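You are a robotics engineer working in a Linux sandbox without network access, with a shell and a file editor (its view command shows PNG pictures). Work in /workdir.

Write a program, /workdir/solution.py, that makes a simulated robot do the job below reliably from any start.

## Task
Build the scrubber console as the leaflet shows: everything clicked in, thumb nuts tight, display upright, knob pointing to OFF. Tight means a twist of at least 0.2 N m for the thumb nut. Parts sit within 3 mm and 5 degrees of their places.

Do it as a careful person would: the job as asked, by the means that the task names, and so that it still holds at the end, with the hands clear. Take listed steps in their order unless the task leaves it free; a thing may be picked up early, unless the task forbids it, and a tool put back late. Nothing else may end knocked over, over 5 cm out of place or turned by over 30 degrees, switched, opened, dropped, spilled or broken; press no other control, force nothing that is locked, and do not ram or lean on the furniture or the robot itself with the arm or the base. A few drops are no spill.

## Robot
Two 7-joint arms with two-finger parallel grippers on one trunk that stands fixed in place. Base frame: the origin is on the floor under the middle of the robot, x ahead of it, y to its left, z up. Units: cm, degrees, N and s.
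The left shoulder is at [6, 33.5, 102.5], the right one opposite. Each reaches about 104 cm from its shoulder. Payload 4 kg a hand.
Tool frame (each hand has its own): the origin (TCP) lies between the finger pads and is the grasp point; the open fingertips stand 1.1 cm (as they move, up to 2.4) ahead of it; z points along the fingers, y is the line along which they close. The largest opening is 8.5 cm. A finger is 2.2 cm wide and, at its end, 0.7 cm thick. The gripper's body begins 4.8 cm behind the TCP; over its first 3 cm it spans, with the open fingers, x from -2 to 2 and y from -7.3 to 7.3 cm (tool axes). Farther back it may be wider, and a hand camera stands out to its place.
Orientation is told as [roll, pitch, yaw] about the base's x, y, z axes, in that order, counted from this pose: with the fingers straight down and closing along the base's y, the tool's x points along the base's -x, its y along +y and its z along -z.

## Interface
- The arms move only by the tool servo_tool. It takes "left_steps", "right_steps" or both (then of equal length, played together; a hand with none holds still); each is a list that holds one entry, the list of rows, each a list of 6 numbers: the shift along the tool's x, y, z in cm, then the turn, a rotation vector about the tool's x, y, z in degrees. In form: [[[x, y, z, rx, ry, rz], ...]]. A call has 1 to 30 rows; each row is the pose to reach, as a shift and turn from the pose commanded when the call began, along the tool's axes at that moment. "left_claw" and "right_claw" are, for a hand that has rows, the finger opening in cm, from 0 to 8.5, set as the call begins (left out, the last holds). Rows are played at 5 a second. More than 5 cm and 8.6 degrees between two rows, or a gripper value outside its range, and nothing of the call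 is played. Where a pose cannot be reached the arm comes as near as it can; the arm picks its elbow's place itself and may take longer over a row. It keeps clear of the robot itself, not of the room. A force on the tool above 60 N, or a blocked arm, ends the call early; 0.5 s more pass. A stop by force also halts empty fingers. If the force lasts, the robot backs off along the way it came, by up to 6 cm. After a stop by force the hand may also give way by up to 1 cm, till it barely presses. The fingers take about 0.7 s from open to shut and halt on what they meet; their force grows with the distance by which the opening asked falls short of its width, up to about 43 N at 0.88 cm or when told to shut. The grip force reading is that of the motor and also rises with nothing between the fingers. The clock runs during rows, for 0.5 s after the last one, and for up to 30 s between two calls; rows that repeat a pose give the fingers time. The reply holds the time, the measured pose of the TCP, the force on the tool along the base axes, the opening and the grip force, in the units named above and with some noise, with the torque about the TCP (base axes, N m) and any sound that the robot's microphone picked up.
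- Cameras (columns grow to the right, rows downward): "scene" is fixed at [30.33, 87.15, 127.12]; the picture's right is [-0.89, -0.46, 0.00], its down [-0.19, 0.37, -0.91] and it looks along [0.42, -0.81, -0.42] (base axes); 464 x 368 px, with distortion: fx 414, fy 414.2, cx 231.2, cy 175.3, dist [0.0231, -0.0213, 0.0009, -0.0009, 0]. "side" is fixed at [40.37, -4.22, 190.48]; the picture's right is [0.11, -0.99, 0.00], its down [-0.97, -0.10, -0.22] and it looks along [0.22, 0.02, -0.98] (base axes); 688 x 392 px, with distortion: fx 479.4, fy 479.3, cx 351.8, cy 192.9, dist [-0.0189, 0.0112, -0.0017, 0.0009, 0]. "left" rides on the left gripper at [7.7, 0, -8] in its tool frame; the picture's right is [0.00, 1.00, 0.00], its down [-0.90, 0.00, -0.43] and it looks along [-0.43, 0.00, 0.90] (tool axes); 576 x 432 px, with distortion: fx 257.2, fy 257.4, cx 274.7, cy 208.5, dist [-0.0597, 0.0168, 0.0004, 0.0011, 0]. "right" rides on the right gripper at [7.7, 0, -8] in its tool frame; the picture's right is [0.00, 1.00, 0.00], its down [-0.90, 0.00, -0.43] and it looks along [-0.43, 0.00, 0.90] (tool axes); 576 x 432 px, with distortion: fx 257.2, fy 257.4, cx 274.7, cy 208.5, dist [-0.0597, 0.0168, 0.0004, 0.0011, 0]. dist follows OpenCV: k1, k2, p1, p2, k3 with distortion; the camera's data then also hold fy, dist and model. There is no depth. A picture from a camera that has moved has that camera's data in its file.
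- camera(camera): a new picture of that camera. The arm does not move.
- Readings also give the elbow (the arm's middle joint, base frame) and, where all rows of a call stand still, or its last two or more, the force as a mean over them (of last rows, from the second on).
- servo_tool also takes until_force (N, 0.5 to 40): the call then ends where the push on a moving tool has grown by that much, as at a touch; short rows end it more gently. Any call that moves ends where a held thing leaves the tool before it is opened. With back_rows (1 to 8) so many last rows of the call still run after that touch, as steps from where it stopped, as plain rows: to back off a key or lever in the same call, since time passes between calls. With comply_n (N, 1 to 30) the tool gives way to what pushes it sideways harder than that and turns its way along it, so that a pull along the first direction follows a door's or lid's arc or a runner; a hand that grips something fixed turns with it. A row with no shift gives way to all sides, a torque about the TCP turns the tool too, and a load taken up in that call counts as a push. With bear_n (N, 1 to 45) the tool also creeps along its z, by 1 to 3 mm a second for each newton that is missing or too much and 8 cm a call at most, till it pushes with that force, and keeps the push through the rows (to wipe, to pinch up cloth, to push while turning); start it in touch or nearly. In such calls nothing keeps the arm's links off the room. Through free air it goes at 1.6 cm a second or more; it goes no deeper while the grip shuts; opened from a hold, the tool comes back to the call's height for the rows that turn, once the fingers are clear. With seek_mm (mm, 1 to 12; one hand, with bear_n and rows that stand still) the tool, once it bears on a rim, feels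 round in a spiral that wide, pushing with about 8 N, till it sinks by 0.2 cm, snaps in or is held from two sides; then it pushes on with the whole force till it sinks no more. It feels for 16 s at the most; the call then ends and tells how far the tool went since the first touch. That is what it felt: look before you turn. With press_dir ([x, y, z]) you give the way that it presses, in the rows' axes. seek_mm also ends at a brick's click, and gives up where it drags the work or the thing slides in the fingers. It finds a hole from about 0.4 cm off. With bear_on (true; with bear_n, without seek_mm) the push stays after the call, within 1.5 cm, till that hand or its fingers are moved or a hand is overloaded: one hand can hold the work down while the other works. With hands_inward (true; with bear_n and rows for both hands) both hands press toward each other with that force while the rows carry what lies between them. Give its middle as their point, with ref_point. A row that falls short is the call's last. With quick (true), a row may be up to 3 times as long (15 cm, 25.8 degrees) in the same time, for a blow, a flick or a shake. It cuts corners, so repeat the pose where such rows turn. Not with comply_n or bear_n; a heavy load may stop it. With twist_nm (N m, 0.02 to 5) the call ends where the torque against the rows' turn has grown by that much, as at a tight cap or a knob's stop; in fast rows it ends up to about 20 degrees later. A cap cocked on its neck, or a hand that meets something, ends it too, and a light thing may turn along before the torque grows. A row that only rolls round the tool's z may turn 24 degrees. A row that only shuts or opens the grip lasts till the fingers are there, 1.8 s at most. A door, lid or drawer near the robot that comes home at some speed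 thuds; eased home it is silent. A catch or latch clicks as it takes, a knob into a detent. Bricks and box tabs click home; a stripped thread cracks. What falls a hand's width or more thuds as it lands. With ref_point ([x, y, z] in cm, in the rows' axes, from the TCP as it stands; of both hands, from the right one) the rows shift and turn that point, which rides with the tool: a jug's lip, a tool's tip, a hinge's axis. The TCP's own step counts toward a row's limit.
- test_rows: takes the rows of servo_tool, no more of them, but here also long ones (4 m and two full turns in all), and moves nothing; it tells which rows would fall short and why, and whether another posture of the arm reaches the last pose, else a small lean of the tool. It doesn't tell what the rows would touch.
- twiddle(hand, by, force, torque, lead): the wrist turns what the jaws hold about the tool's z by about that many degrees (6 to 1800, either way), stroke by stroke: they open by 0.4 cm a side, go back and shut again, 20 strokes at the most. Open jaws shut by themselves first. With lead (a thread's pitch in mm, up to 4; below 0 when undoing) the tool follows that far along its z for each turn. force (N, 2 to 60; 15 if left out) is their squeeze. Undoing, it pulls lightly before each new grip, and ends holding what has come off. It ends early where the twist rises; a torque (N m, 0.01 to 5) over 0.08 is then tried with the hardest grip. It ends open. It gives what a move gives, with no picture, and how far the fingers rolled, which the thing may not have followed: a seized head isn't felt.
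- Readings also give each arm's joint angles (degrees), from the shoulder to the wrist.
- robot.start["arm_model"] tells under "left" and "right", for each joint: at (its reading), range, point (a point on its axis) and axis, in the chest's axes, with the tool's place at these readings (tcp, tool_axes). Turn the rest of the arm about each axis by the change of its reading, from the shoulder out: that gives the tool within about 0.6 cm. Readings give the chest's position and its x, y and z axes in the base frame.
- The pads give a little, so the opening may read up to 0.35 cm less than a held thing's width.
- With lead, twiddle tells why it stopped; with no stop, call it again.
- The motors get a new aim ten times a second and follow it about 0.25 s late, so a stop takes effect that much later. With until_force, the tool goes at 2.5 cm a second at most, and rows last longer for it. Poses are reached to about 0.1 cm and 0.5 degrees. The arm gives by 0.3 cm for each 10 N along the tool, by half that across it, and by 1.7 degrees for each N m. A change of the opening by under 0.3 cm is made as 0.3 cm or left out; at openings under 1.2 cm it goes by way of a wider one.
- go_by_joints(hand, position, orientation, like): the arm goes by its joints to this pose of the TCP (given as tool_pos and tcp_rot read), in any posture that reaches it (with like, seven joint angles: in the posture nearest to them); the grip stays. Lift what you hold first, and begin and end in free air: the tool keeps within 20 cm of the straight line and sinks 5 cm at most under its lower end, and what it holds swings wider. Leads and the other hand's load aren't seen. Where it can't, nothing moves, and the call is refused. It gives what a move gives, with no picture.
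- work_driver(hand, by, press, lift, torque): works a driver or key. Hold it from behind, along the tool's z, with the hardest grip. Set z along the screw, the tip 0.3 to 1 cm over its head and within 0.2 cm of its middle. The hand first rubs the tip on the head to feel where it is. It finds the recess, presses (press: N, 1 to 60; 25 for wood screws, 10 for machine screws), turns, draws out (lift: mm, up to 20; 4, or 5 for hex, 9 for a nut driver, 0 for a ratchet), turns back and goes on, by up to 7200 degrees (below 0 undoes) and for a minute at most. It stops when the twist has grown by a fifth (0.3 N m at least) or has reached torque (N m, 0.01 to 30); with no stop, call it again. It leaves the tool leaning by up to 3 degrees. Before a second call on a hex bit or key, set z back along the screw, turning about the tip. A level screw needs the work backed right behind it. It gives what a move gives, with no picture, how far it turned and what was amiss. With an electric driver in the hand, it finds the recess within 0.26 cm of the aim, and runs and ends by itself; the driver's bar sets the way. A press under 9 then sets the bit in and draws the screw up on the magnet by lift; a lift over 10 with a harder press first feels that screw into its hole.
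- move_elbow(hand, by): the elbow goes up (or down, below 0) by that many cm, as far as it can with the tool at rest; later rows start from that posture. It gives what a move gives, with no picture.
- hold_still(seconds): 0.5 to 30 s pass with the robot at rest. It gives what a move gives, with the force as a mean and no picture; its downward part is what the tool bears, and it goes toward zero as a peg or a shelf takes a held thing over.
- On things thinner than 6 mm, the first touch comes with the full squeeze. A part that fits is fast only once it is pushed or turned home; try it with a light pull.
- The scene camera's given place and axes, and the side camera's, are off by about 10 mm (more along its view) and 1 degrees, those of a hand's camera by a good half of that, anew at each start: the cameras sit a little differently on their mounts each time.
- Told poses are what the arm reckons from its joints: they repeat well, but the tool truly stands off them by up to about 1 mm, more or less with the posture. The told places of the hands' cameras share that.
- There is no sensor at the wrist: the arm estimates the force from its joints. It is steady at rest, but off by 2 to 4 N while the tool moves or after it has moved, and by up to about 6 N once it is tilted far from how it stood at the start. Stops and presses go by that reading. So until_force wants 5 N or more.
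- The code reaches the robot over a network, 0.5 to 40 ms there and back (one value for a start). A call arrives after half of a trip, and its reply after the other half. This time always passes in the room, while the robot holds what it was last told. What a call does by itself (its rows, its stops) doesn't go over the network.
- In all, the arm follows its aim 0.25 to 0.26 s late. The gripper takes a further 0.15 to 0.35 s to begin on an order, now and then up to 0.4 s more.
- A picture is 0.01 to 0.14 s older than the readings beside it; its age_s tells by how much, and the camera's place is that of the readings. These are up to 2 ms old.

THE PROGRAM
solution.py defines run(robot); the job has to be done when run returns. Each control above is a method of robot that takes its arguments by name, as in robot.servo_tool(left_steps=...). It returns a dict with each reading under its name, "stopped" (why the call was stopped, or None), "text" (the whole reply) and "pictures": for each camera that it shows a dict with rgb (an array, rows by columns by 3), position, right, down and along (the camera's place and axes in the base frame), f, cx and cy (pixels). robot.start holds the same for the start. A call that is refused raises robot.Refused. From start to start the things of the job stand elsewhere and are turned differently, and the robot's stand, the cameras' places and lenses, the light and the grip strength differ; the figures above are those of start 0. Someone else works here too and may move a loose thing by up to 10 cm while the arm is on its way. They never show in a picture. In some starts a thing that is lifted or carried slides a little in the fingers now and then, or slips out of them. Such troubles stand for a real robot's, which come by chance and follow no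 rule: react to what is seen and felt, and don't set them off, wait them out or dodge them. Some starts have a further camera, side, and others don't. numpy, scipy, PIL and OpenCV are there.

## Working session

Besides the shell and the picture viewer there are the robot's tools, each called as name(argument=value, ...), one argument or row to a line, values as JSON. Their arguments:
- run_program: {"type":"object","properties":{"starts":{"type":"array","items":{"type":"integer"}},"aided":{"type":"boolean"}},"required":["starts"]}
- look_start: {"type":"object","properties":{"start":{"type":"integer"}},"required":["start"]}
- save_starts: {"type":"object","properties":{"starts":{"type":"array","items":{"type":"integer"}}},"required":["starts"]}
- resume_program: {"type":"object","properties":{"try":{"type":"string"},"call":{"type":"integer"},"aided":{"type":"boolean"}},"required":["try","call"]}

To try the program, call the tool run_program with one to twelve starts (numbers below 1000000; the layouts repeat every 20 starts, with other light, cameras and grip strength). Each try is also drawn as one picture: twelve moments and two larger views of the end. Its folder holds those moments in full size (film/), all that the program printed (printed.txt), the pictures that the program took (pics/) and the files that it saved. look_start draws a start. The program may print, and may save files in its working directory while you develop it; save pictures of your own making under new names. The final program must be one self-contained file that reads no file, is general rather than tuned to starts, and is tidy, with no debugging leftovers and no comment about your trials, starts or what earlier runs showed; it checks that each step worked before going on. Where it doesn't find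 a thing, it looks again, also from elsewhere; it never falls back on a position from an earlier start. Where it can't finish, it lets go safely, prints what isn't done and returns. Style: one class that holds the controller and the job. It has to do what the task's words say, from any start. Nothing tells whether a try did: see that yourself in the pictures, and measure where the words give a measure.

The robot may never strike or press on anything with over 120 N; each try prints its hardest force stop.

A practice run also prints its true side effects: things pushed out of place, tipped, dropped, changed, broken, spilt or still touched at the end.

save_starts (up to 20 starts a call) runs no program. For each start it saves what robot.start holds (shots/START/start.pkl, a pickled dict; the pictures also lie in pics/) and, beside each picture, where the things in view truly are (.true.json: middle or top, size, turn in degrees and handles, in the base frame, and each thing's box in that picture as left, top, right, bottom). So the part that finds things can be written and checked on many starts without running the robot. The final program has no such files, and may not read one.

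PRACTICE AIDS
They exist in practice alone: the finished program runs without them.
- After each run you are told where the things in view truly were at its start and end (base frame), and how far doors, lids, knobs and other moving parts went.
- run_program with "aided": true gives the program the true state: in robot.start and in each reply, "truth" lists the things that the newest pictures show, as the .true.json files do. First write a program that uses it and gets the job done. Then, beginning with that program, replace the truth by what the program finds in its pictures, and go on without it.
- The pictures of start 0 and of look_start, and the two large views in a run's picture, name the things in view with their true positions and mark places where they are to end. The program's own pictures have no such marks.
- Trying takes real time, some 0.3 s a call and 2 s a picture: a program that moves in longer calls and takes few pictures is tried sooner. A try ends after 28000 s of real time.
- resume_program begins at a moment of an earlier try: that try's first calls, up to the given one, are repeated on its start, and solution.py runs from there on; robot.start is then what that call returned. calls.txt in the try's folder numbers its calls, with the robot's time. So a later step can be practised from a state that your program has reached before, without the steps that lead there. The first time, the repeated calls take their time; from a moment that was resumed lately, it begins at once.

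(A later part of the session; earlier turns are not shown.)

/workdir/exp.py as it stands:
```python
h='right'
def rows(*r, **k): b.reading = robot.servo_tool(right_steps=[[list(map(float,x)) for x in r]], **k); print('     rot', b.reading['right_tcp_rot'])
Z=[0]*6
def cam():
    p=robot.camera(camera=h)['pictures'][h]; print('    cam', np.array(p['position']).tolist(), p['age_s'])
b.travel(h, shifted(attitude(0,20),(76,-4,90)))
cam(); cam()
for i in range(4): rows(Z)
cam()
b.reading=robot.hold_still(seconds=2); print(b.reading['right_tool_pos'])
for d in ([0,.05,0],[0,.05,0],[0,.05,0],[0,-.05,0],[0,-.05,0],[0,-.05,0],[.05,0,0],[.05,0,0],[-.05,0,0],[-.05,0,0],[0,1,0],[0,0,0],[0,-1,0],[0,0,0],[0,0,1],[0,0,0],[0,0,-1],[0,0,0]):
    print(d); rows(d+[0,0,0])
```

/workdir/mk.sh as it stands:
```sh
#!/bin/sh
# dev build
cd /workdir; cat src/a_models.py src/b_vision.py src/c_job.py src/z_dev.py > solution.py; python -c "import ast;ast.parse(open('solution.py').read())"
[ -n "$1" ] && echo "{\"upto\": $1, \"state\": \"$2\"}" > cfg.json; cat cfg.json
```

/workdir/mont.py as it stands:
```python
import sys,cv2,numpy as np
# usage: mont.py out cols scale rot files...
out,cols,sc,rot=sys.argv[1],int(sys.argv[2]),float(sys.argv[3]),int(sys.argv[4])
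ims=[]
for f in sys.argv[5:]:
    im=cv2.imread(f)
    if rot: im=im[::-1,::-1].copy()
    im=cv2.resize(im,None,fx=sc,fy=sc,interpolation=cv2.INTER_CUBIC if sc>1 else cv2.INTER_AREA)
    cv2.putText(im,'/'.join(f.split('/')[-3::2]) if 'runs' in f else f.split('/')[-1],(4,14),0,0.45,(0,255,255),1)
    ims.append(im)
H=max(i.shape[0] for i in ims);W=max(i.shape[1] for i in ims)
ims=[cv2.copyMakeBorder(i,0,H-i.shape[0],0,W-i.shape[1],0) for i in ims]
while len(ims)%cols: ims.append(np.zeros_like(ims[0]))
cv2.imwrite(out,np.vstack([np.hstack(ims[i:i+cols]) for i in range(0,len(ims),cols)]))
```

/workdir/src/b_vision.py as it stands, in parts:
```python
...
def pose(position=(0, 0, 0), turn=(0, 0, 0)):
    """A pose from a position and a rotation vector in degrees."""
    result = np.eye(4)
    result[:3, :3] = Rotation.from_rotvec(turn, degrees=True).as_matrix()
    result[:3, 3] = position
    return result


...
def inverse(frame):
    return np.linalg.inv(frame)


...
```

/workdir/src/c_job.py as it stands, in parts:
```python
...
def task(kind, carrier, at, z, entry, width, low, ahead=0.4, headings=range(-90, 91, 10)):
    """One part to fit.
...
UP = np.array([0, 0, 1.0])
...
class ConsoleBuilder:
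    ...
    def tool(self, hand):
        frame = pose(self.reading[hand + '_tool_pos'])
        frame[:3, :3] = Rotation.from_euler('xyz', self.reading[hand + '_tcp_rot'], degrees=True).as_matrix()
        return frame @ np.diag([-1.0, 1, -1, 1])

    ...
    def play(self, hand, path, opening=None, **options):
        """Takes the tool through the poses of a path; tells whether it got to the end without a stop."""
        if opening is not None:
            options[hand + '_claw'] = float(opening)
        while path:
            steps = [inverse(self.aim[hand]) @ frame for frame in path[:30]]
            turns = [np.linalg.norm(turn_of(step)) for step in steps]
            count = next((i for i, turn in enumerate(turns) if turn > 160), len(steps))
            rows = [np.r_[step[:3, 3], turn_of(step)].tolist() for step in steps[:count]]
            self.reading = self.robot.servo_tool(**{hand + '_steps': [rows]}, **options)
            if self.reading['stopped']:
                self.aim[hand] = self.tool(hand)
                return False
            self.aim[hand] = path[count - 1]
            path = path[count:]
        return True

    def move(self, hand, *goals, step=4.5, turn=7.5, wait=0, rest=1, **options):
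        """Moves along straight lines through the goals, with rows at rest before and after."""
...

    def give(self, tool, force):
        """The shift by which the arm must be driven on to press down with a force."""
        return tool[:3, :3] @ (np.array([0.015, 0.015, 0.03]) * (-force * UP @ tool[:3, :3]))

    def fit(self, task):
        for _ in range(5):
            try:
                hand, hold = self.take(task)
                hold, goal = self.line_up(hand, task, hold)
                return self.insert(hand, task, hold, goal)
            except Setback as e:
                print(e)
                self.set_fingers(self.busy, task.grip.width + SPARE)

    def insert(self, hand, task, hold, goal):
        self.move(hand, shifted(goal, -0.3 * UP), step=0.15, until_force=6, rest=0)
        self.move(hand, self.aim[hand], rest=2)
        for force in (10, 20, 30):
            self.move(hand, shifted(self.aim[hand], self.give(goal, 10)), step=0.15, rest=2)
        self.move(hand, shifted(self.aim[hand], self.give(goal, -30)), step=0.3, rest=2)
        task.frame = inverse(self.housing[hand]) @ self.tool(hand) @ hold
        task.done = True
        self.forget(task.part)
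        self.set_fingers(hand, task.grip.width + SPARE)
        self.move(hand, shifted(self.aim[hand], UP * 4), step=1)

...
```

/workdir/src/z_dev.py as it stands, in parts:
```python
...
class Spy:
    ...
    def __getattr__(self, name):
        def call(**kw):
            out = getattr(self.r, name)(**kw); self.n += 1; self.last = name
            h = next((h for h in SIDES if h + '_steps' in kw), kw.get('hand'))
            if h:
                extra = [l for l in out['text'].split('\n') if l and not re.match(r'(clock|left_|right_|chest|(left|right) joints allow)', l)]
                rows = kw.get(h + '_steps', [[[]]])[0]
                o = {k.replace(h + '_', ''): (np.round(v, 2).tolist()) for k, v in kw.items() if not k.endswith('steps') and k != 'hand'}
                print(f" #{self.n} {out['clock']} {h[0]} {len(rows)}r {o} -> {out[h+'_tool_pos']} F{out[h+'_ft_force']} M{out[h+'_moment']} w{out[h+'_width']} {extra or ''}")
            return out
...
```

```bash
cd /workdir && cat runs/013_start0/log.txt | cut -c1-250
```

```text
===== board
plan board [ 84.47 -31.33  74.  ] yaw -108.0 lean 0.0 right head -18 tilt 20 room 9.00 0.1s
 #35 71.0 r 8r {'claw': 8.5} -> [84.08, -31.1, 83.24] F[0.7, -4.6, 0.1] M[0.59, -0.02, 0.19] w8.51 
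 #37 73.4 r 4r {'claw': 4.42} -> [83.94, -31.4, 80.06] F[0.2, -3.6, 1.9] M[0.46, -0.01, 0.22] w4.42 
 #38 75.5 r 8r {'until_force': 8} -> [83.95, -31.49, 77.53] F[1.2, -1.9, -0.2] M[0.25, 0.01, 0.16] w4.42 
 #39 77.3 r 1r {'claw': 0.0} -> [83.97, -31.47, 77.54] F[-0.8, -2.1, 3.3] M[0.38, -0.14, 0.13] w3.39 
 #40 78.5 r 3r {} -> [83.93, -31.43, 78.96] F[0.3, -3.7, -2.4] M[0.52, -0.15, 0.12] w3.39 
 #41 80.0 r 14r {} -> [82.38, -25.36, 87.96] F[0.6, -3.7, 2.4] M[0.52, 0.04, 0.22] w0.0 ['stopped in row 4 (right hand): the held thing left the tool; the commanded pose is now the measured one']
the right hand was stopped on its way: stopped in row 4 (right hand): the held thing left the tool; the commanded pose is now the measured one
 #42 81.4 r 1r {'claw': 4.42} -> [82.37, -25.39, 87.93] F[0.4, -3.5, 2.6] M[0.49, 0.01, 0.21] w4.42 
plan board [ 84.45 -31.56  74.  ] yaw -107.8 lean 0.0 right head -18 tilt 20 room 9.00 0.1s
 #43 83.8 r 6r {'claw': 8.5} -> [84.06, -31.47, 83.16] F[1.2, -1.7, 1.5] M[0.21, 0.1, 0.08] w8.51 
 #45 86.3 r 4r {'claw': 4.42} -> [84.43, -31.32, 80.11] F[0.5, -1.7, 0.9] M[0.3, 0.04, 0.12] w4.42 
 #46 88.5 r 8r {'until_force': 8} -> [84.39, -31.34, 77.58] F[0.5, -1.9, 1.9] M[0.39, 0.08, 0.13] w4.42 
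 #47 90.1 r 1r {'claw': 0.0} -> [84.4, -31.33, 77.61] F[-0.6, -2.4, 1.2] M[0.68, -0.55, 0.27] w3.39 
 #48 91.2 r 3r {} -> [84.41, -31.31, 79.09] F[-0.5, -1.8, -2.0] M[0.18, -0.12, 0.12] w3.39 
 #49 94.7 r 15r {} -> [75.56, -0.03, 82.2] F[-0.2, -1.5, -1.7] M[0.14, -0.05, 0.14] w3.39 
sight board part [76.04  0.05 78.55] yaw -90.0 lean 0.9 moved [-0.02  0.03 -0.04] seat [76.07  0.04 75.94] yaw -89.9 lean 0.0 off [ 0.01 -0.06 -0.02] shares [0.84 0.93]
 #51 96.5 r 5r {} -> [75.49, -0.01, 81.16] F[0.4, -2.4, -1.1] M[0.37, 0.02, 0.04] w3.39 
      rel [ 0.   -0.05  1.58] [ 0.06 -0.12 -0.19]
sight board part [76.04 -0.03 77.51] yaw -90.0 lean 0.3 moved [ 0.01 -0.07 -0.01] seat [76.06  0.06 75.96] yaw -89.9 lean 0.0 off [ 0.   -0.04  0.  ] shares [0.82 0.9 ]
 #53 97.7 r 3r {} -> [75.47, 0.04, 81.17] F[-0.7, -2.4, -0.8] M[0.4, -0.09, 0.09] w3.39 
      rel [ 0.04 -0.05  1.56] [-0.29 -0.1  -0.12]
 #54 101.3 r 13r {'until_force': 6} -> [75.49, 0.06, 79.58] F[-0.1, -3.6, 3.5] M[0.58, 0.16, 0.2] w3.39 ["stopped in row 13 (right hand): the force on the tool changed by as much as was asked; the commanded pose now lies on the row's line, as far alo
      rel [-0.01 -0.01 -0.03] [ 0.01  0.36 -0.14]
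 #55 102.4 r 3r {} -> [75.49, 0.07, 79.59] F[0.2, -3.4, 3.4] M[0.58, 0.15, 0.19] w3.39 
      rel [-0.02 -0.01 -0.02] [ 0.01  0.36 -0.04]
 #56 103.8 r 4r {} -> [75.5, 0.06, 79.56] F[-2.4, -4.0, 6.0] M[0.75, 0.08, 0.33] w3.39 
      rel [-0.02 -0.01 -0.05] [-0.19  0.46 -0.1 ]
 #57 105.1 r 4r {} -> [75.55, 0.07, 79.51] F[-4.0, -5.4, 9.4] M[0.54, 0.33, 0.23] w3.39 
      rel [-0.02  0.02 -0.1 ] [-0.49  0.36 -0.04]
 #58 106.4 r 4r {} -> [75.56, 0.07, 79.48] F[-7.1, -7.1, 12.5] M[0.75, 0.13, 0.3] w3.39 
      rel [-0.01  0.05 -0.13] [-0.19  0.27 -0.07]
 #59 108.0 r 5r {} -> [75.48, 0.05, 79.51] F[0.6, -1.8, -0.1] M[0.22, -0.06, 0.1] w3.39 
      rel [ 0.02 -0.02 -0.1 ] [ 0.01  0.08 -0.04]
 #60 108.9 r 1r {'claw': 4.42} -> [75.53, 0.06, 79.56] F[0.9, -3.1, 0.7] M[0.28, 0.0, 0.24] w4.45 
      rel [ 0.01  0.03 -0.05] [ 0.01  0.08 -0.04]
 #61 110.4 r 5r {} -> [75.52, 0.09, 83.61] F[2.0, -1.7, 0.4] M[0.23, 0.15, -0.01] w4.45 
STATE 61
===== relay
plan relay [62.39 19.43 74.  ] yaw -72.0 lean 0.0 left head 18 tilt 16 room 2.29 0.3s
 #62 114.5 r 16r {} -> [50.11, -44.9, 100.3] F[1.5, -2.7, 1.4] M[0.34, 0.11, 0.24] w4.45 
 #63 117.3 l 11r {'claw': 8.5} -> [62.1, 19.36, 83.22] F[-0.8, -1.0, -0.7] M[0.2, -0.16, 0.13] w8.51 
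 #65 120.8 l 4r {'claw': 3.8} -> [62.15, 19.34, 80.21] F[-0.5, -0.3, -0.5] M[0.08, 0.02, 0.09] w3.84 
 #66 122.9 l 8r {'until_force': 8} -> [62.17, 19.32, 77.68] F[-2.6, 1.2, 0.9] M[-0.16, -0.36, 0.08] w3.84 
 #67 124.2 l 1r {'claw': 0.0} -> [62.13, 19.36, 77.7] F[-1.9, -0.1, 2.4] M[-0.09, 0.03, 0.15] w2.82 
 #68 125.5 l 4r {} -> [62.17, 19.34, 79.17] F[1.5, -1.8, -1.2] M[0.23, 0.28, 0.05] w2.82 
 #69 128.6 l 12r {} -> [77.72, 5.3, 82.46] F[-1.1, -0.1, 0.6] M[0.15, -0.14, 0.16] w2.82 
sight relay part [77.96  5.27 78.75] yaw -90.3 lean 0.1 moved [-0.05 -0.   -0.  ] seat [78.04  5.41 76.52] yaw -90.1 lean 0.1 off [-0.06  0.11 -0.  ] shares [0.61 0.8 ]
 #71 130.2 l 5r {} -> [77.77, 5.38, 81.29] F[-0.3, -0.6, 0.7] M[0.17, -0.03, 0.15] w2.82 
      rel [ 0.05 -0.03  1.06] [-0.11  0.1  -0.2 ]
sight relay part [78.02  5.36 77.58] yaw -90.4 lean 0.2 moved [ 0.01 -0.   -0.  ] seat [78.02  5.4  76.52] yaw -90.1 lean 0.1 off [-0.08  0.1  -0.  ] shares [0.5  0.73]
 #73 131.5 l 3r {} -> [77.78, 5.38, 81.29] F[-0.4, -0.6, 0.6] M[0.18, -0.02, 0.16] w2.82 
      rel [0.04 0.01 1.06] [-0.05  0.09 -0.29]
 #74 133.7 l 10r {'until_force': 6} -> [77.81, 5.38, 80.76] F[-1.1, 0.5, 2.3] M[-0.01, -0.1, 0.1] w2.82 ["stopped in row 8 (left hand): the force on the tool changed by as much as was asked; the commanded pose now lies on the row's line, as far along
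      rel [0.04 0.04 0.53] [-0.05  0.09 -0.29]
 #75 134.8 l 3r {} -> [77.81, 5.38, 80.76] F[-0.9, 0.6, 2.2] M[-0.05, -0.09, 0.08] w2.82 
      rel [0.05 0.04 0.53] [-0.05 -0.01 -0.32]
 #76 136.2 l 4r {} -> [77.79, 5.39, 80.71] F[-0.4, 1.0, 5.5] M[0.0, 0.18, 0.14] w2.82 
      rel [0.04 0.03 0.48] [ 0.05 -0.01 -0.32]
 #77 137.5 l 4r {} -> [77.83, 5.37, 80.65] F[-2.1, 1.0, 7.1] M[0.1, 0.09, 0.12] w2.82 
      rel [0.06 0.07 0.42] [ 0.05 -0.01 -0.32]
 #78 138.8 l 4r {} -> [77.86, 5.36, 80.62] F[-5.1, 2.0, 10.2] M[0.03, -0.06, 0.19] w2.82 
      rel [0.07 0.1  0.39] [ 0.15 -0.01 -0.32]
 #79 140.3 l 5r {} -> [77.77, 5.38, 80.74] F[1.2, 0.4, 1.6] M[-0.07, 0.04, 0.08] w2.82 
      rel [0.05 0.   0.51] [-0.05 -0.01 -0.32]
 #80 141.5 l 1r {'claw': 3.8} -> [77.71, 5.42, 80.66] F[-0.2, -0.2, 0.6] M[0.11, -0.02, 0.07] w3.78 
      rel [-0.   -0.06  0.43] [-0.05  0.09  0.21]
 #81 143.2 l 6r {} -> [77.67, 5.41, 84.7] F[-0.8, -0.9, -0.8] M[0.11, -0.17, 0.02] w3.78 
STATE 81
===== relay
plan relay [58.22 11.86 74.  ] yaw -108.0 lean 0.0 left head -18 tilt 20 room 2.04 0.6s
 #82 146.3 l 9r {'claw': 8.5} -> [57.71, 11.96, 83.15] F[-1.2, 0.7, 1.0] M[-0.09, -0.08, 0.13] w8.48 
 #84 148.7 l 4r {'claw': 3.8} -> [57.76, 11.92, 80.2] F[0.2, 0.0, -1.1] M[0.13, 0.0, 0.09] w3.81 
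 #85 150.8 l 8r {'until_force': 8} -> [57.75, 11.97, 77.63] F[-2.3, 1.2, 1.2] M[-0.03, -0.25, 0.17] w3.81 
 #86 151.9 l 1r {'claw': 0.0} -> [57.76, 11.96, 77.65] F[-2.2, 1.1, 1.5] M[-0.04, -0.24, 0.18] w2.82 
 #87 153.2 l 4r {} -> [57.73, 11.99, 79.13] F[-0.1, 1.5, -2.1] M[-0.3, -0.07, -0.08] w2.82 
 #88 155.9 l 10r {} -> [73.4, 5.29, 82.26] F[-0.8, 0.8, 0.0] M[-0.02, -0.08, 0.08] w2.82 
sight relay part [73.88  5.34 78.61] yaw -89.8 lean 0.1 moved [ 0.05  0.   -0.  ] seat [73.82  5.37 76.51] yaw -90.1 lean 0.1 off [-0.08  0.06 -0.02] shares [0.5  0.81]
 #90 157.6 l 5r {} -> [73.3, 5.33, 81.19] F[-0.8, -0.9, 1.6] M[0.13, 0.02, 0.04] w2.82 
      rel [-0.01 -0.04  1.03] [-0.01  0.03  0.33]
sight relay part [73.79  5.38 77.54] yaw -89.6 lean 0.1 moved [ 0.01  0.   -0.  ] seat [73.84  5.4  76.5 ] yaw -90.2 lean 0.1 off [-0.06  0.08 -0.03] shares [0.47 0.81]
 #92 158.8 l 3r {} -> [73.31, 5.33, 81.21] F[-1.8, 0.5, 1.3] M[-0.05, -0.12, 0.02] w2.82 
      rel [ 0.02 -0.04  1.06] [-0.04  0.05  0.07]
 #93 161.3 l 10r {'until_force': 6} -> [73.37, 5.34, 80.71] F[-0.1, 1.2, 3.3] M[-0.13, 0.23, 0.06] w2.82 ["stopped in row 10 (left hand): the force on the tool changed by as much as was asked; the commanded pose now lies on the row's line, as far alo
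      rel [0.01 0.02 0.56] [-0.04  0.05  0.07]
 #94 162.5 l 3r {} -> [73.36, 5.33, 80.7] F[2.3, 1.7, 3.7] M[-0.12, 0.13, 0.05] w2.82 
      rel [0.01 0.03 0.55] [0.16 0.15 0.11]
 #95 163.8 l 4r {} -> [73.36, 5.33, 80.65] F[0.2, 2.3, 6.6] M[-0.09, 0.2, 0.05] w2.82 
      rel [0.02 0.02 0.5 ] [0.06 0.05 0.07]
 #96 165.1 l 4r {} -> [73.36, 5.33, 80.61] F[-1.9, 3.1, 10.5] M[-0.09, 0.23, 0.04] w2.82 
      rel [0.02 0.03 0.46] [0.16 0.05 0.18]
 #97 166.4 l 4r {} -> [73.39, 5.33, 80.56] F[-2.8, 2.5, 12.9] M[0.04, 0.21, 0.13] w2.82 
      rel [0.02 0.06 0.41] [0.26 0.05 0.18]
 #98 168.0 l 5r {} -> [73.35, 5.34, 80.66] F[2.7, -0.7, 3.6] M[0.15, -0.23, 0.2] w2.82 
      rel [0.01 0.02 0.51] [0.26 0.05 0.08]
 #99 169.9 l 1r {'claw': 3.8} -> [73.34, 5.34, 80.64] F[0.0, -0.2, -0.2] M[0.08, 0.02, 0.18] w3.78 
      rel [0.01 0.01 0.49] [0.26 0.05 0.08]
 #100 171.5 l 5r {} -> [73.28, 5.31, 84.64] F[-1.3, -1.0, -1.1] M[0.13, -0.11, 0.03] w3.78 
STATE 100
===== yellow fuse
plan yellow fuse [56.84 23.76 74.  ] yaw -108.0 lean 0.0 left head -18 tilt 20 room 3.30 0.2s
 #101 174.2 l 10r {'claw': 8.5} -> [56.35, 23.93, 83.07] F[-0.3, -0.2, 0.9] M[-0.02, 0.06, 0.07] w8.51 
 #103 177.2 l 4r {'claw': 3.2} -> [56.5, 23.78, 80.2] F[0.3, 0.9, 0.0] M[-0.12, 0.01, 0.02] w3.23 
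 #104 179.4 l 8r {'until_force': 8} -> [56.47, 23.73, 77.68] F[-1.0, -0.7, 0.3] M[0.13, -0.06, 0.05] w3.23 
 #105 180.5 l 1r {'claw': 0.0} -> [56.47, 23.73, 77.69] F[-1.0, -0.7, 0.4] M[0.13, -0.07, 0.05] w2.21 
 #106 181.6 l 3r {} -> [56.49, 23.75, 79.27] F[-0.7, 0.0, -1.8] M[0.08, -0.01, 0.04] w2.21 
 #107 185.0 l 14r {} -> [72.42, -5.24, 82.35] F[-0.5, 1.6, -0.2] M[-0.16, 0.11, 0.0] w2.21 
sight yellow fuse part [72.84 -5.16 78.66] yaw -90.2 lean 0.4 moved [-0.01 -0.01 -0.  ] seat [72.81 -5.   76.48] yaw -90.0 lean 0.1 off [-0.05  0.08 -0.02] shares [0.93 0.79]
 #109 186.7 l 5r {} -> [72.39, -5.08, 81.28] F[0.2, -0.6, 0.5] M[0.11, 0.15, 0.15] w2.21 
      rel [0.   0.   1.11] [ 0.36  0.1  -0.17]
sight yellow fuse part [72.79 -5.05 77.59] yaw -90.1 lean 0.4 moved [-0.03 -0.04 -0.  ] seat [72.79 -5.02 76.49] yaw -90.1 lean 0.1 off [-0.07  0.06 -0.02] shares [1.   0.75]
 #111 187.9 l 3r {} -> [72.39, -5.08, 81.27] F[0.2, -0.6, 0.4] M[0.09, 0.14, 0.13] w2.21 
      rel [ 0.02 -0.01  1.09] [0.37 0.21 0.02]
 #112 190.0 l 10r {'until_force': 6} -> [72.37, -5.1, 80.74] F[0.4, -0.2, 3.1] M[-0.11, 0.28, 0.13] w2.21 ["stopped in row 7 (left hand): the force on the tool changed by as much as was asked; the commanded pose now lies on the row's line, as far alo
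      rel [ 0.04 -0.03  0.56] [0.37 0.21 0.02]
 #113 191.1 l 3r {} -> [72.37, -5.1, 80.75] F[0.3, -0.2, 3.0] M[-0.11, 0.3, 0.1] w2.21 
      rel [ 0.04 -0.03  0.57] [0.37 0.21 0.02]
 #114 192.4 l 4r {} -> [72.47, -5.1, 80.73] F[-2.5, 0.1, 4.4] M[0.0, 0.02, 0.08] w2.21 
      rel [0.04 0.07 0.55] [ 0.37  0.11 -0.02]
 #115 193.8 l 4r {} -> [72.48, -5.11, 80.7] F[-4.9, 1.6, 7.1] M[-0.01, 0.08, 0.19] w2.21 
      rel [0.05 0.08 0.52] [ 0.37  0.11 -0.02]
 #116 195.1 l 4r {} -> [72.52, -5.14, 80.66] F[-5.1, 2.1, 10.8] M[0.05, 0.22, 0.17] w2.21 
      rel [0.08 0.13 0.48] [ 0.47  0.11 -0.02]
 #117 196.6 l 5r {} -> [72.42, -5.07, 80.76] F[-1.0, -1.5, 2.2] M[0.09, -0.2, -0.01] w2.21 
      rel [0.01 0.02 0.58] [ 0.37  0.11 -0.02]
 #118 197.8 l 1r {'claw': 3.2} -> [72.42, -5.05, 80.71] F[0.2, -0.6, 0.9] M[0.27, 0.21, 0.15] w3.17 
      rel [ 0.01 -0.    0.53] [-0.03 -0.17 -0.02]
 #119 199.3 l 5r {} -> [72.45, -5.03, 84.72] F[-0.3, 0.0, -0.5] M[0.02, -0.02, 0.04] w3.17 
STATE 119
```

```bash
cd /workdir && grep -m1 "row's line" runs/013_start0/log.txt | cut -c100-; python - <<'EOF'
s=open('src/c_job.py').read()
a=s.index("        self.move(hand, self.aim[hand], rest=2)"); b=s.index("        task.frame = inverse(self.housing")
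s=s[:a]+'''        for force in (10, 15, 20, 25, 30, 38):
            self.play(hand, [self.aim[hand]] * 5, bear_n=force, press_dir=(-UP @ goal[:3, :3]).tolist())
'''+s[b:]
s=s.replace("""            self.aim[hand] = path[count - 1]
""","""            self.aim[hand] = self.tool(hand) if 'bear_n' in options else path[count - 1]
""")
open('src/c_job.py','w').write(s)
EOF
./mk.sh 4 013_start0/state_61.pkl
```

```text
3.39 ["stopped in row 13 (right hand): the force on the tool changed by as much as was asked; the commanded pose now lies on the row's line, as far along as the tool got"]
{"upto": 4, "state": "013_start0/state_61.pkl"}
```

resume_program(
  try="013_start0",
  call=61,
)

```text
start 0: the program ran to its end; ended at 209 s after 61 calls; force stops 1, the hardest at 65 N; side effects: none; picture: runs/014_start0/film.png
truly, at the start (base frame, cm): relay board middle [84.4, -31.6, 75.2], turned -108.0 degrees; console fascia middle [77.4, 34.1, 75.0], turned -108.0 degrees; plug-in relay middle [58.2, 11.8, 75.3], turned -110.0 degrees; plug-in relay middle [62.4, 19.4, 75.3], turned -74.0 degrees; cartridge fuse middle [61.6, 34.6, 75.2], turned -82.0 degrees; cartridge fuse middle [56.6, 32.0, 75.2], turned -100.0 degrees; cartridge fuse middle [56.9, 23.7, 75.2], turned -105.0 degrees; thumb nut middle [67.5, -18.5, 74.7], turned -119.0 degrees; thumb nut middle [54.8, -24.8, 74.7], turned -101.0 degrees; push button middle [60.7, -29.9, 75.2], turned -128.0 degrees; push button middle [61.4, -23.1, 75.2], turned -99.0 degrees; push button middle [71.8, -38.3, 75.2], turned -51.0 degrees; signal lens middle [62.5, -16.1, 75.3], turned -98.0 degrees; signal lens middle [53.9, -7.2, 75.3], turned -64.0 degrees; stop button middle [70.8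, -29.5, 76.0], turned -82.0 degrees; hour display middle [57.0, 1.8, 75.0], turned -76.0 degrees
truly, at the end (base frame, cm): relay board middle [75.2, 11.3, 79.4], turned -96.0 degrees; console fascia middle [77.4, 34.1, 75.0], turned -108.0 degrees; plug-in relay middle [73.8, 5.2, 79.8], turned -90.0 degrees; plug-in relay middle [81.0, 1.0, 76.9], turned -119.0 degrees; cartridge fuse middle [61.6, 34.6, 75.2], turned -82.0 degrees; cartridge fuse middle [56.6, 32.0, 75.2], turned -100.0 degrees; cartridge fuse middle [73.5, -5.3, 76.1], turned -90.0 degrees; thumb nut middle [67.5, -18.5, 74.7], turned -119.0 degrees; thumb nut middle [54.8, -24.8, 74.7], turned -101.0 degrees; push button middle [60.7, -29.9, 75.2], turned -128.0 degrees; push button middle [61.4, -23.1, 75.2], turned -99.0 degrees; push button middle [71.8, -38.3, 75.2], turned -51.0 degrees; signal lens middle [62.5, -16.1, 75.3], turned -98.0 degrees; signal lens middle [53.9, -7.2, 75.3], turned -64.0 degrees; stop button middle [70.8, -29.5, 76.0], turned -82.0 degrees; hour display middle [57.0, 1.8, 75.0], turned -76.0 degrees
```

```bash
cd /workdir && sed -n '14,48p' runs/014_start0/log.txt | cut -c1-330
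```

```text
 #74 134.1 l 10r {'until_force': 6} -> [78.14, 5.17, 82.92] F[-2.7, -0.1, 4.5] M[0.11, -0.18, 0.16] w2.82 ['stops so far: 1, the hardest at 65 N', "stopped in row 5 (left hand): the force on the tool changed by as much as was asked; the commanded pose now lies on the row's line, as far along as the tool got"]
 #75 135.6 l 5r {'bear_n': 10, 'press_dir': [-0.28, -0.0, 0.96]} -> [78.15, 5.16, 82.92] F[-4.3, 0.7, 10.0] M[0.27, -0.07, 0.19] w2.82 ['stops so far: 1, the hardest at 65 N']
 #76 137.1 l 5r {'bear_n': 15, 'press_dir': [-0.28, -0.0, 0.96]} -> [78.25, 5.13, 82.91] F[-5.2, 1.3, 13.6] M[0.24, -0.28, 0.18] w2.82 ['stops so far: 1, the hardest at 65 N']
 #77 138.7 l 5r {'bear_n': 20, 'press_dir': [-0.28, -0.0, 0.96]} -> [78.3, 5.11, 82.9] F[-6.9, 2.8, 19.2] M[0.2, -0.18, 0.14] w2.82 ['stops so far: 1, the hardest at 65 N']
 #78 140.2 l 5r {'bear_n': 25, 'press_dir': [-0.28, -0.0, 0.96]} -> [78.33, 5.1, 82.9] F[-9.2, 3.8, 24.4] M[0.25, -0.07, 0.15] w2.82 ['stops so far: 1, the hardest at 65 N']
 #79 141.7 l 5r {'bear_n': 30, 'press_dir': [-0.28, -0.0, 0.96]} -> [78.56, 4.96, 82.89] F[-7.8, 2.2, 29.3] M[0.33, 0.11, 0.21] w2.82 ['stops so far: 1, the hardest at 65 N']
 #80 143.2 l 5r {'bear_n': 38, 'press_dir': [-0.28, -0.0, 0.96]} -> [78.67, 4.91, 82.72] F[-11.2, 2.8, 35.5] M[0.5, -0.11, 0.3] w2.85 ['stops so far: 1, the hardest at 65 N']
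      rel [0.34 1.03 2.5 ] [2.58 0.1  0.06]
 #81 145.5 l 1r {'claw': 3.8} -> [78.72, 4.88, 82.71] F[-1.2, -0.7, -0.2] M[0.07, -0.13, 0.17] w3.81 ['stops so far: 1, the hardest at 65 N']
      rel [0.37 1.08 2.49] [2.58 0.1  0.06]
 #82 147.2 l 6r {} -> [78.28, 5.16, 83.11] F[-0.3, -0.1, -1.9] M[0.13, -0.09, -0.01] w3.81 ['stops so far: 1, the hardest at 65 N']
STATE 82
===== relay
plan relay [58.26 11.87 74.  ] yaw -108.0 lean 0.0 left head -18 tilt 20 room 2.06 0.5s
 #83 150.3 l 9r {'claw': 8.5} -> [57.4, 12.28, 80.29] F[0.1, 1.8, 0.0] M[-0.17, 0.15, -0.03] w8.51 ['stops so far: 1, the hardest at 65 N']
 #85 152.8 l 4r {'claw': 3.8} -> [57.82, 11.98, 80.28] F[-0.3, 0.0, -1.2] M[-0.02, -0.09, -0.01] w3.81 ['stops so far: 1, the hardest at 65 N']
 #86 154.9 l 8r {'until_force': 8} -> [57.86, 12.01, 77.64] F[-1.0, 1.4, 0.7] M[-0.09, 0.0, 0.09] w3.81 ['stops so far: 1, the hardest at 65 N']
 #87 156.0 l 1r {'claw': 0.0} -> [57.87, 12.0, 77.65] F[-0.8, 1.2, 0.9] M[-0.08, 0.02, 0.09] w2.82 ['stops so far: 1, the hardest at 65 N']
 #88 157.4 l 4r {} -> [57.85, 11.95, 79.22] F[0.0, -0.9, -2.2] M[0.07, -0.13, -0.1] w2.82 ['stops so far: 1, the hardest at 65 N']
 #89 159.9 l 10r {} -> [73.55, 5.38, 82.38] F[0.1, 0.1, 1.0] M[0.07, 0.07, 0.07] w2.82 ['stops so far: 1, the hardest at 65 N']
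sight relay part [73.94  5.34 78.73] yaw -90.2 lean 0.3 moved [ 0.03  0.   -0.  ] seat [73.91  5.27 76.53] yaw -90.2 lean 0.1 off [ 0.01 -0.05  0.  ] shares [0.6  0.05]
 #91 161.5 l 5r {} -> [73.62, 5.28, 82.3] F[-4.5, 1.1, 13.4] M[0.09, -0.05, 0.17] w2.82 ['stops so far: 1, the hardest at 65 N']
      rel [0.03 0.14 2.13] [0.77 0.02 0.04]
sight relay part [74.    5.23 78.65] yaw -90.3 lean 0.8 moved [-0.04 -0.   -0.  ] seat [73.94  5.24 76.53] yaw -90.3 lean 0.1 off [ 0.04 -0.07  0.  ] shares [0.63 0.05]
 #93 162.8 l 3r {} -> [73.65, 5.27, 82.31] F[-7.1, 2.2, 13.5] M[0.14, -0.01, 0.19] w2.82 ['stops so far: 1, the hardest at 65 N']
      rel [0.01 0.08 2.13] [ 0.67  0.11 -0.05]
 #94 164.4 l 10r {'until_force': 6} -> [73.67, 5.24, 82.31] F[-2.1, -0.1, 1.8] M[0.03, -0.05, 0.05] w2.82 ['stops so far: 1, the hardest at 65 N', "stopped in row 5 (left hand): the force on the tool changed by as much as was asked; the commanded pose now lies on the row's line, as far along as the tool got"]
      rel [0.06 0.09 2.13] [ 0.47 -0.17 -0.05]
 #95 165.9 l 5r {'bear_n': 10, 'press_dir': [-0.34, 0.0, 0.94]} -> [73.68, 5.28, 82.34] F[-3.9, 2.3, 9.6] M[-0.08, 0.07, 0.1] w2.82 ['stops so far: 1, the hardest at 65 N']
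      rel [0.01 0.09 2.16] [ 0.27 -0.08  0.08]
 #96 167.5 l 5r {'bear_n': 15, 'press_dir': [-0.34, 0.0, 0.94]} -> [73.67, 5.28, 82.32] F[-6.0, 2.4, 15.1] M[-0.04, 0.06, 0.17] w2.82 ['stops so far: 1, the hardest at 65 N']
      rel [0.02 0.1  2.14] [ 0.57 -0.17  0.05]
 #97 169.0 l 5r {'bear_n': 20, 'press_dir': [-0.34, 0.0, 0.94]} -> [73.68, 5.27, 82.32] F[-8.2, 3.2, 19.6] M[-0.02, 0.06, 0.2] w2.82 ['stops so far: 1, the hardest at 65 N']
      rel [0.03 0.12 2.15] [ 0.77 -0.17  0.15]
 #98 170.5 l 5r {'bear_n': 25, 'press_dir': [-0.34, 0.0, 0.94]} -> [73.69, 5.26, 82.31] F[-10.5, 4.0, 24.2] M[0.03, 0.05, 0.25] w2.82 ['stops so far: 1, the hardest at 65 N']
```

```bash
cd /workdir && sed -n '1,13p' runs/014_start0/log.txt | cut -c1-330; cat runs/014_start0/calls.txt | sed -n '28,68p' | tr '\n' ';'; echo; cat runs/013_start0/calls.txt | head -40 | tr '\n' ';'; python mont.py v/m.png 2 1 0 $(ls runs/014_start0/pics/*_left.png | head -3) runs/014_start0/film/00*
```

```text
===== relay
plan relay [62.39 19.43 74.  ] yaw -72.0 lean 0.0 left head 18 tilt 16 room 2.29 0.3s
 #62 115.8 r 16r {} -> [49.09, -36.8, 107.37] F[1.5, -3.1, 1.3] M[0.29, 0.18, 0.17] w4.42 ['stops so far: 1, the hardest at 65 N']
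 #63 118.6 l 11r {'claw': 8.5} -> [62.14, 19.29, 83.15] F[0.0, -0.9, 1.2] M[0.02, 0.15, 0.15] w8.51 ['stops so far: 1, the hardest at 65 N']
 #65 121.9 l 4r {'claw': 3.8} -> [62.11, 19.37, 80.29] F[-0.7, -2.2, 0.3] M[0.34, -0.07, 0.09] w3.81 ['stops so far: 1, the hardest at 65 N']
 #66 124.1 l 8r {'until_force': 8} -> [62.15, 19.32, 77.67] F[-0.7, -0.8, 1.7] M[0.17, 0.01, 0.07] w3.81 ['stops so far: 1, the hardest at 65 N']
 #67 125.2 l 1r {'claw': 0.0} -> [62.16, 19.32, 77.7] F[-0.8, -0.7, 2.1] M[0.15, -0.01, 0.1] w2.82 ['stops so far: 1, the hardest at 65 N']
 #68 126.3 l 3r {} -> [62.24, 19.36, 79.23] F[0.8, -0.5, -1.9] M[0.15, 0.09, -0.01] w2.82 ['stops so far: 1, the hardest at 65 N']
 #69 129.4 l 12r {} -> [77.9, 5.2, 83.04] F[-1.4, 0.8, 8.0] M[0.09, -0.02, 0.14] w2.82 ['stops so far: 1, the hardest at 65 N']
sight relay part [78.19  5.22 79.34] yaw -90.2 lean 0.6 moved [-0.02 -0.   -0.  ] seat [78.12  5.31 76.52] yaw -90.2 lean 0.1 off [ 0.02  0.01 -0.  ] shares [0.67 0.02]
 #71 131.3 l 6r {} -> [78.06, 5.2, 82.96] F[-5.7, 1.6, 25.4] M[0.55, 0.27, 0.29] w2.82 ['stops so far: 1, the hardest at 65 N']
sight relay part [78.32  5.22 79.25] yaw -90.1 lean 0.4 moved [-0.04  0.   -0.  ] seat [78.04  5.28 76.53] yaw -90.2 lean 0.1 off [-0.06 -0.02  0.  ] shares [0.63 0.02]
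 #73 132.5 l 3r {} -> [78.06, 5.2, 82.96] F[-4.3, 0.9, 24.5] M[0.49, 0.22, 0.26] w2.82 ['stops so far: 1, the hardest at 65 N']
28 58.5 s servo_tool;29 58.5 s camera;30 62.5 s servo_tool;31 62.5 s camera;32 66.3 s servo_tool;33 66.3 s camera;34 68.6 s servo_tool;35 71.0 s servo_tool;36 71.0 s camera;37 73.4 s servo_tool;38 75.5 s servo_tool;39 77.3 s servo_tool;40 78.5 s servo_tool;41 81.8 s servo_tool;42 82.9 s servo_tool;43 85.3 s servo_tool;44 85.4 s camera;45 87.7 s servo_tool;46 88.8 s servo_tool;47 92.8 s servo_tool;48 93.9 s servo_tool;49 96.0 s servo_tool;50 96.0 s camera;51 97.7 s servo_tool;52 97.8 s camera;53 99.0 s servo_tool;54 102.1 s servo_tool;55 103.3 s servo_tool;56 104.6 s servo_tool;57 105.9 s servo_tool;58 107.2 s servo_tool;59 108.8 s servo_tool;60 110.1 s servo_tool;61 111.6 s servo_tool;62 115.8 s servo_tool;63 118.6 s servo_tool;64 118.6 s camera;65 121.9 s servo_tool;66 124.1 s servo_tool;67 125.2 s servo_tool;68 126.3 s servo_tool;
1 6.0 s servo_tool;2 7.4 s servo_tool;3 12.9 s servo_tool;4 14.2 s servo_tool;5 17.8 s servo_tool;6 17.8 s camera;7 21.6 s servo_tool;8 21.6 s camera;9 24.9 s servo_tool;10 24.9 s camera;11 27.6 s servo_tool;12 27.6 s camera;13 30.9 s servo_tool;14 30.9 s camera;15 35.1 s servo_tool;16 35.2 s camera;17 38.5 s servo_tool;18 38.5 s camera;19 42.2 s servo_tool;20 45.7 s servo_tool;21 45.7 s camera;22 49.4 s servo_tool;23 49.5 s camera;24 52.9 s servo_tool;25 52.9 s camera;26 55.7 s servo_tool;27 55.7 s camera;28 58.5 s servo_tool;29 58.5 s camera;30 62.5 s servo_tool;31 62.5 s camera;32 66.3 s servo_tool;33 66.3 s camera;34 68.6 s servo_tool;35 71.0 s servo_tool;36 71.0 s camera;37 73.4 s servo_tool;38 75.5 s servo_tool;39 77.3 s servo_tool;40 78.5 s servo_tool;
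```

View /workdir/v/m.png

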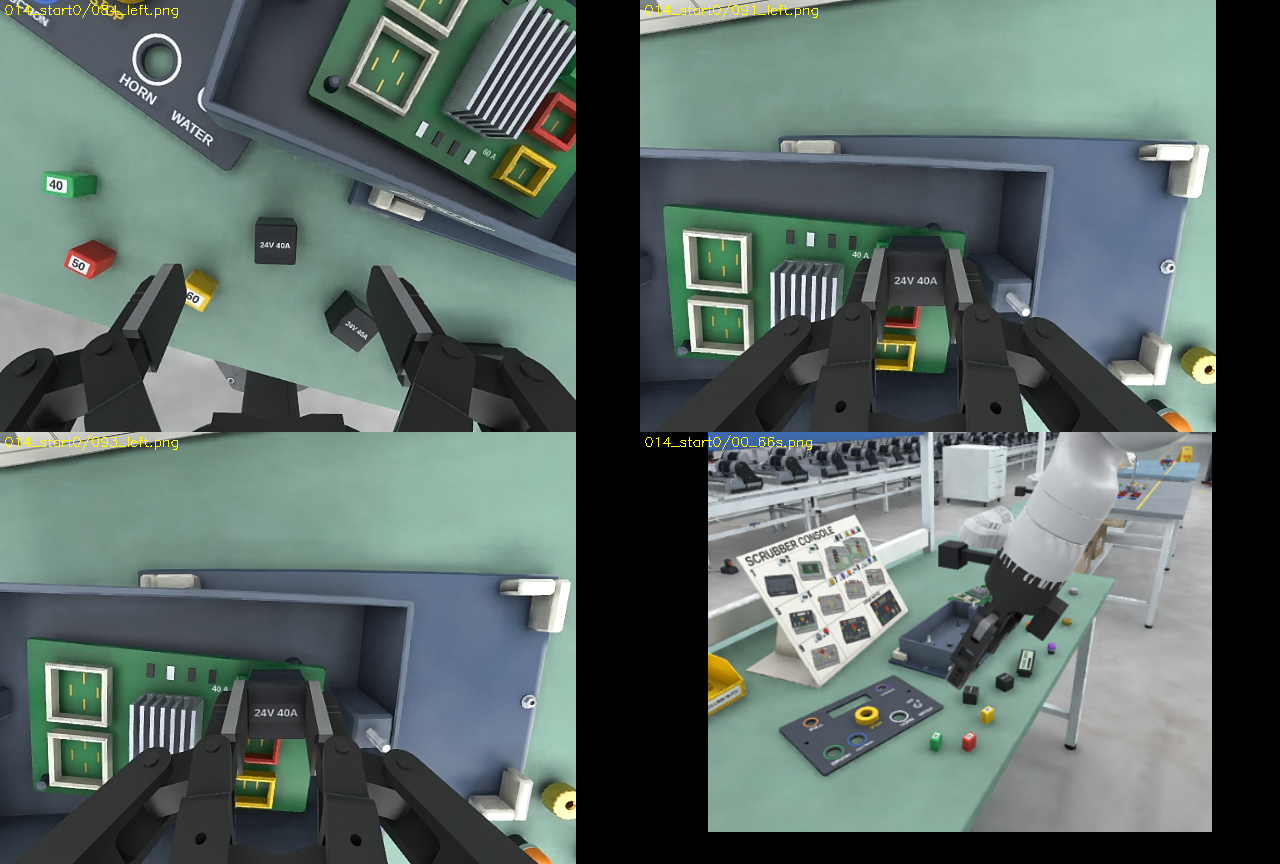

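```bash
cd /workdir
python - <<'EOF'
s=open('src/c_job.py').read()
a=s.index("    def give("); b=s.index("    def fit(")
s=s[:a]+'''    def press(self, hand, force, rows=5, **options):
        """Presses straight down. The stretched arm is softest across itself, so it is driven slightly inwards."""
        aim = self.aim[hand]
        back = (self.shoulder[hand] - aim[:3, 3]) * (1, 1, 0)
        way = 0.33 * back / np.linalg.norm(back) - UP
        self.play(hand, [aim] * rows, bear_n=force, press_dir=(way @ aim[:3, :3] / np.linalg.norm(way)).tolist(), **options)

'''+s[b:]
s=s.replace("""            self.play(hand, [self.aim[hand]] * 5, bear_n=force, press_dir=(-UP @ goal[:3, :3]).tolist())
""","""            self.press(hand, force)
            if 'click' in self.reading['text']:
                break
        self.move(hand, self.aim[hand])
""")
open('src/c_job.py','w').write(s)
s=open('src/z_dev.py').read()
s=s.replace("""                rows = kw.get""","""                extra = [re.sub(r'; the commanded pose.*|\\((left|right) hand\\)', '', l).replace('the force on the tool changed by as much as was asked', 'force') for l in extra if not l.startswith('stops so far')]
                rows = kw.get""")
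s=s.replace("and k != 'hand'}","and k not in ('hand', 'press_dir')}")
open('src/z_dev.py','w').write(s)
EOF
./mk.sh 7
```

```text
{"upto": 7, "state": ""}
```

run_program(
  starts=[1,9],
)

```text
start 1: the program ran to its end; ended at 310 s after 182 calls; force stops 0; side effects: none; picture: runs/015_start1/film.png
truly, at the start (base frame, cm): relay board middle [84.8, -27.2, 75.2], turned -82.0 degrees; console fascia middle [78.6, 34.2, 75.0], turned -112.0 degrees; plug-in relay middle [60.0, 12.4, 75.3], turned -81.0 degrees; plug-in relay middle [59.7, 18.3, 75.3], turned -96.0 degrees; cartridge fuse middle [56.7, 27.0, 75.2], turned -74.0 degrees; cartridge fuse middle [61.2, 41.9, 75.2], turned -92.0 degrees; cartridge fuse middle [55.6, 22.6, 75.2], turned -83.0 degrees; thumb nut middle [74.0, -28.7, 74.7], turned -85.0 degrees; thumb nut middle [73.7, -21.1, 74.7], turned -102.0 degrees; push button middle [54.4, -28.2, 75.2], turned -121.0 degrees; push button middle [64.1, -25.6, 75.2], turned -107.0 degrees; push button middle [57.9, -38.0, 75.2], turned -65.0 degrees; signal lens middle [54.9, -13.8, 75.3], turned -65.0 degrees; signal lens middle [62.3, -18.6, 75.3], turned -99.0 degrees; stop button middle [66.2, -37.1, 76.0], turned -94.0 degrees; hour display middle [56.7, 3.2, 75.0], turned -112.0 degrees
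truly, at the end (base frame, cm): relay board middle [76.0, 0.1, 77.1], turned -90.0 degrees; console fascia middle [76.0, 0.0, 81.0], turned -90.0 degrees; plug-in relay middle [78.1, 5.5, 77.7], turned -90.0 degrees; cartridge fuse middle [79.0, -4.9, 77.7], turned -90.0 degrees; cartridge fuse middle [75.9, -4.9, 77.7], turned -90.0 degrees; cartridge fuse middle [72.8, -4.9, 77.7], turned -90.0 degrees; thumb nut middle [74.0, -28.7, 74.7], turned -85.0 degrees; thumb nut middle [73.7, -21.1, 74.7], turned -102.0 degrees; push button middle [54.4, -28.2, 75.2], turned -121.0 degrees; push button middle [64.1, -25.6, 75.2], turned -107.0 degrees; push button middle [57.9, -38.0, 75.2], turned -65.0 degrees; signal lens middle [54.9, -13.8, 75.3], turned -65.0 degrees; signal lens middle [62.3, -18.6, 75.3], turned -99.0 degrees; stop button middle [66.2, -37.1, 76.0], turned -94.0 degrees; hour display middle [56.7, 3.2, 75.0], turned -112.0 degrees; water knob middle [61.7, -44.8, 74.9], turned -29.0 degrees

start 9: the program ran to its end; ended at 503 s after 275 calls; force stops 0; side effects: none; picture: runs/015_start9/film.png
truly, at the start (base frame, cm): relay board middle [80.1, -31.9, 75.2], turned -114.0 degrees; console fascia middle [74.5, 31.2, 75.0], turned -83.0 degrees; plug-in relay middle [55.5, 10.9, 75.3], turned -49.0 degrees; plug-in relay middle [60.6, 20.9, 75.3], turned -91.0 degrees; cartridge fuse middle [53.2, 24.3, 75.2], turned -62.0 degrees; cartridge fuse middle [54.7, 36.6, 75.2], turned -74.0 degrees; cartridge fuse middle [58.4, 27.4, 75.2], turned -99.0 degrees; thumb nut middle [65.0, -26.0, 74.7], turned -104.0 degrees; thumb nut middle [67.3, -33.1, 74.7], turned -100.0 degrees; push button middle [55.0, -24.9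, 75.2], turned -83.0 degrees; push button middle [53.6, -19.6, 75.2], turned -98.0 degrees; push button middle [60.4, -35.5, 75.2], turned -84.0 degrees; signal lens middle [69.2, -18.6, 75.3], turned -97.0 degrees; signal lens middle [61.7, -17.6, 75.3], turned -83.0 degrees; stop button middle [66.5, -42.4, 76.0], turned -103.0 degrees; hour display middle [60.1, -1.1, 75.0], turned -56.0 degrees
truly, at the end (base frame, cm): relay board middle [75.9, -0.1, 77.1], turned -90.0 degrees; console fascia middle [76.0, 0.0, 81.0], turned -90.0 degrees; plug-in relay middle [78.2, 5.3, 78.1], turned -90.0 degrees; plug-in relay middle [73.8, 5.3, 77.7], turned -89.0 degrees; cartridge fuse middle [79.0, -5.1, 77.7], turned -90.0 degrees; cartridge fuse middle [64.2, 12.4, 74.7], turned -144.0 degrees; cartridge fuse middle [72.8, -5.1, 77.7], turned -90.0 degrees; thumb nut middle [65.0, -26.0, 74.7], turned -104.0 degrees; thumb nut middle [67.3, -33.1, 74.7], turned -100.0 degrees; push button middle [55.0, -24.9, 75.2], turned -83.0 degrees; push button middle [53.6, -19.6, 75.2], turned -98.0 degrees; push button middle [60.4, -35.5, 75.2], turned -84.0 degrees; signal lens middle [69.2, -18.6, 75.3], turned -97.0 degrees; signal lens middle [61.7, -17.6, 75.3], turned -83.0 degrees; stop button middle [66.5, -42.4, 76.0], turned -103.0 degrees; hour display middle [60.1, -1.1, 75.0], turned -56.0 degrees
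```

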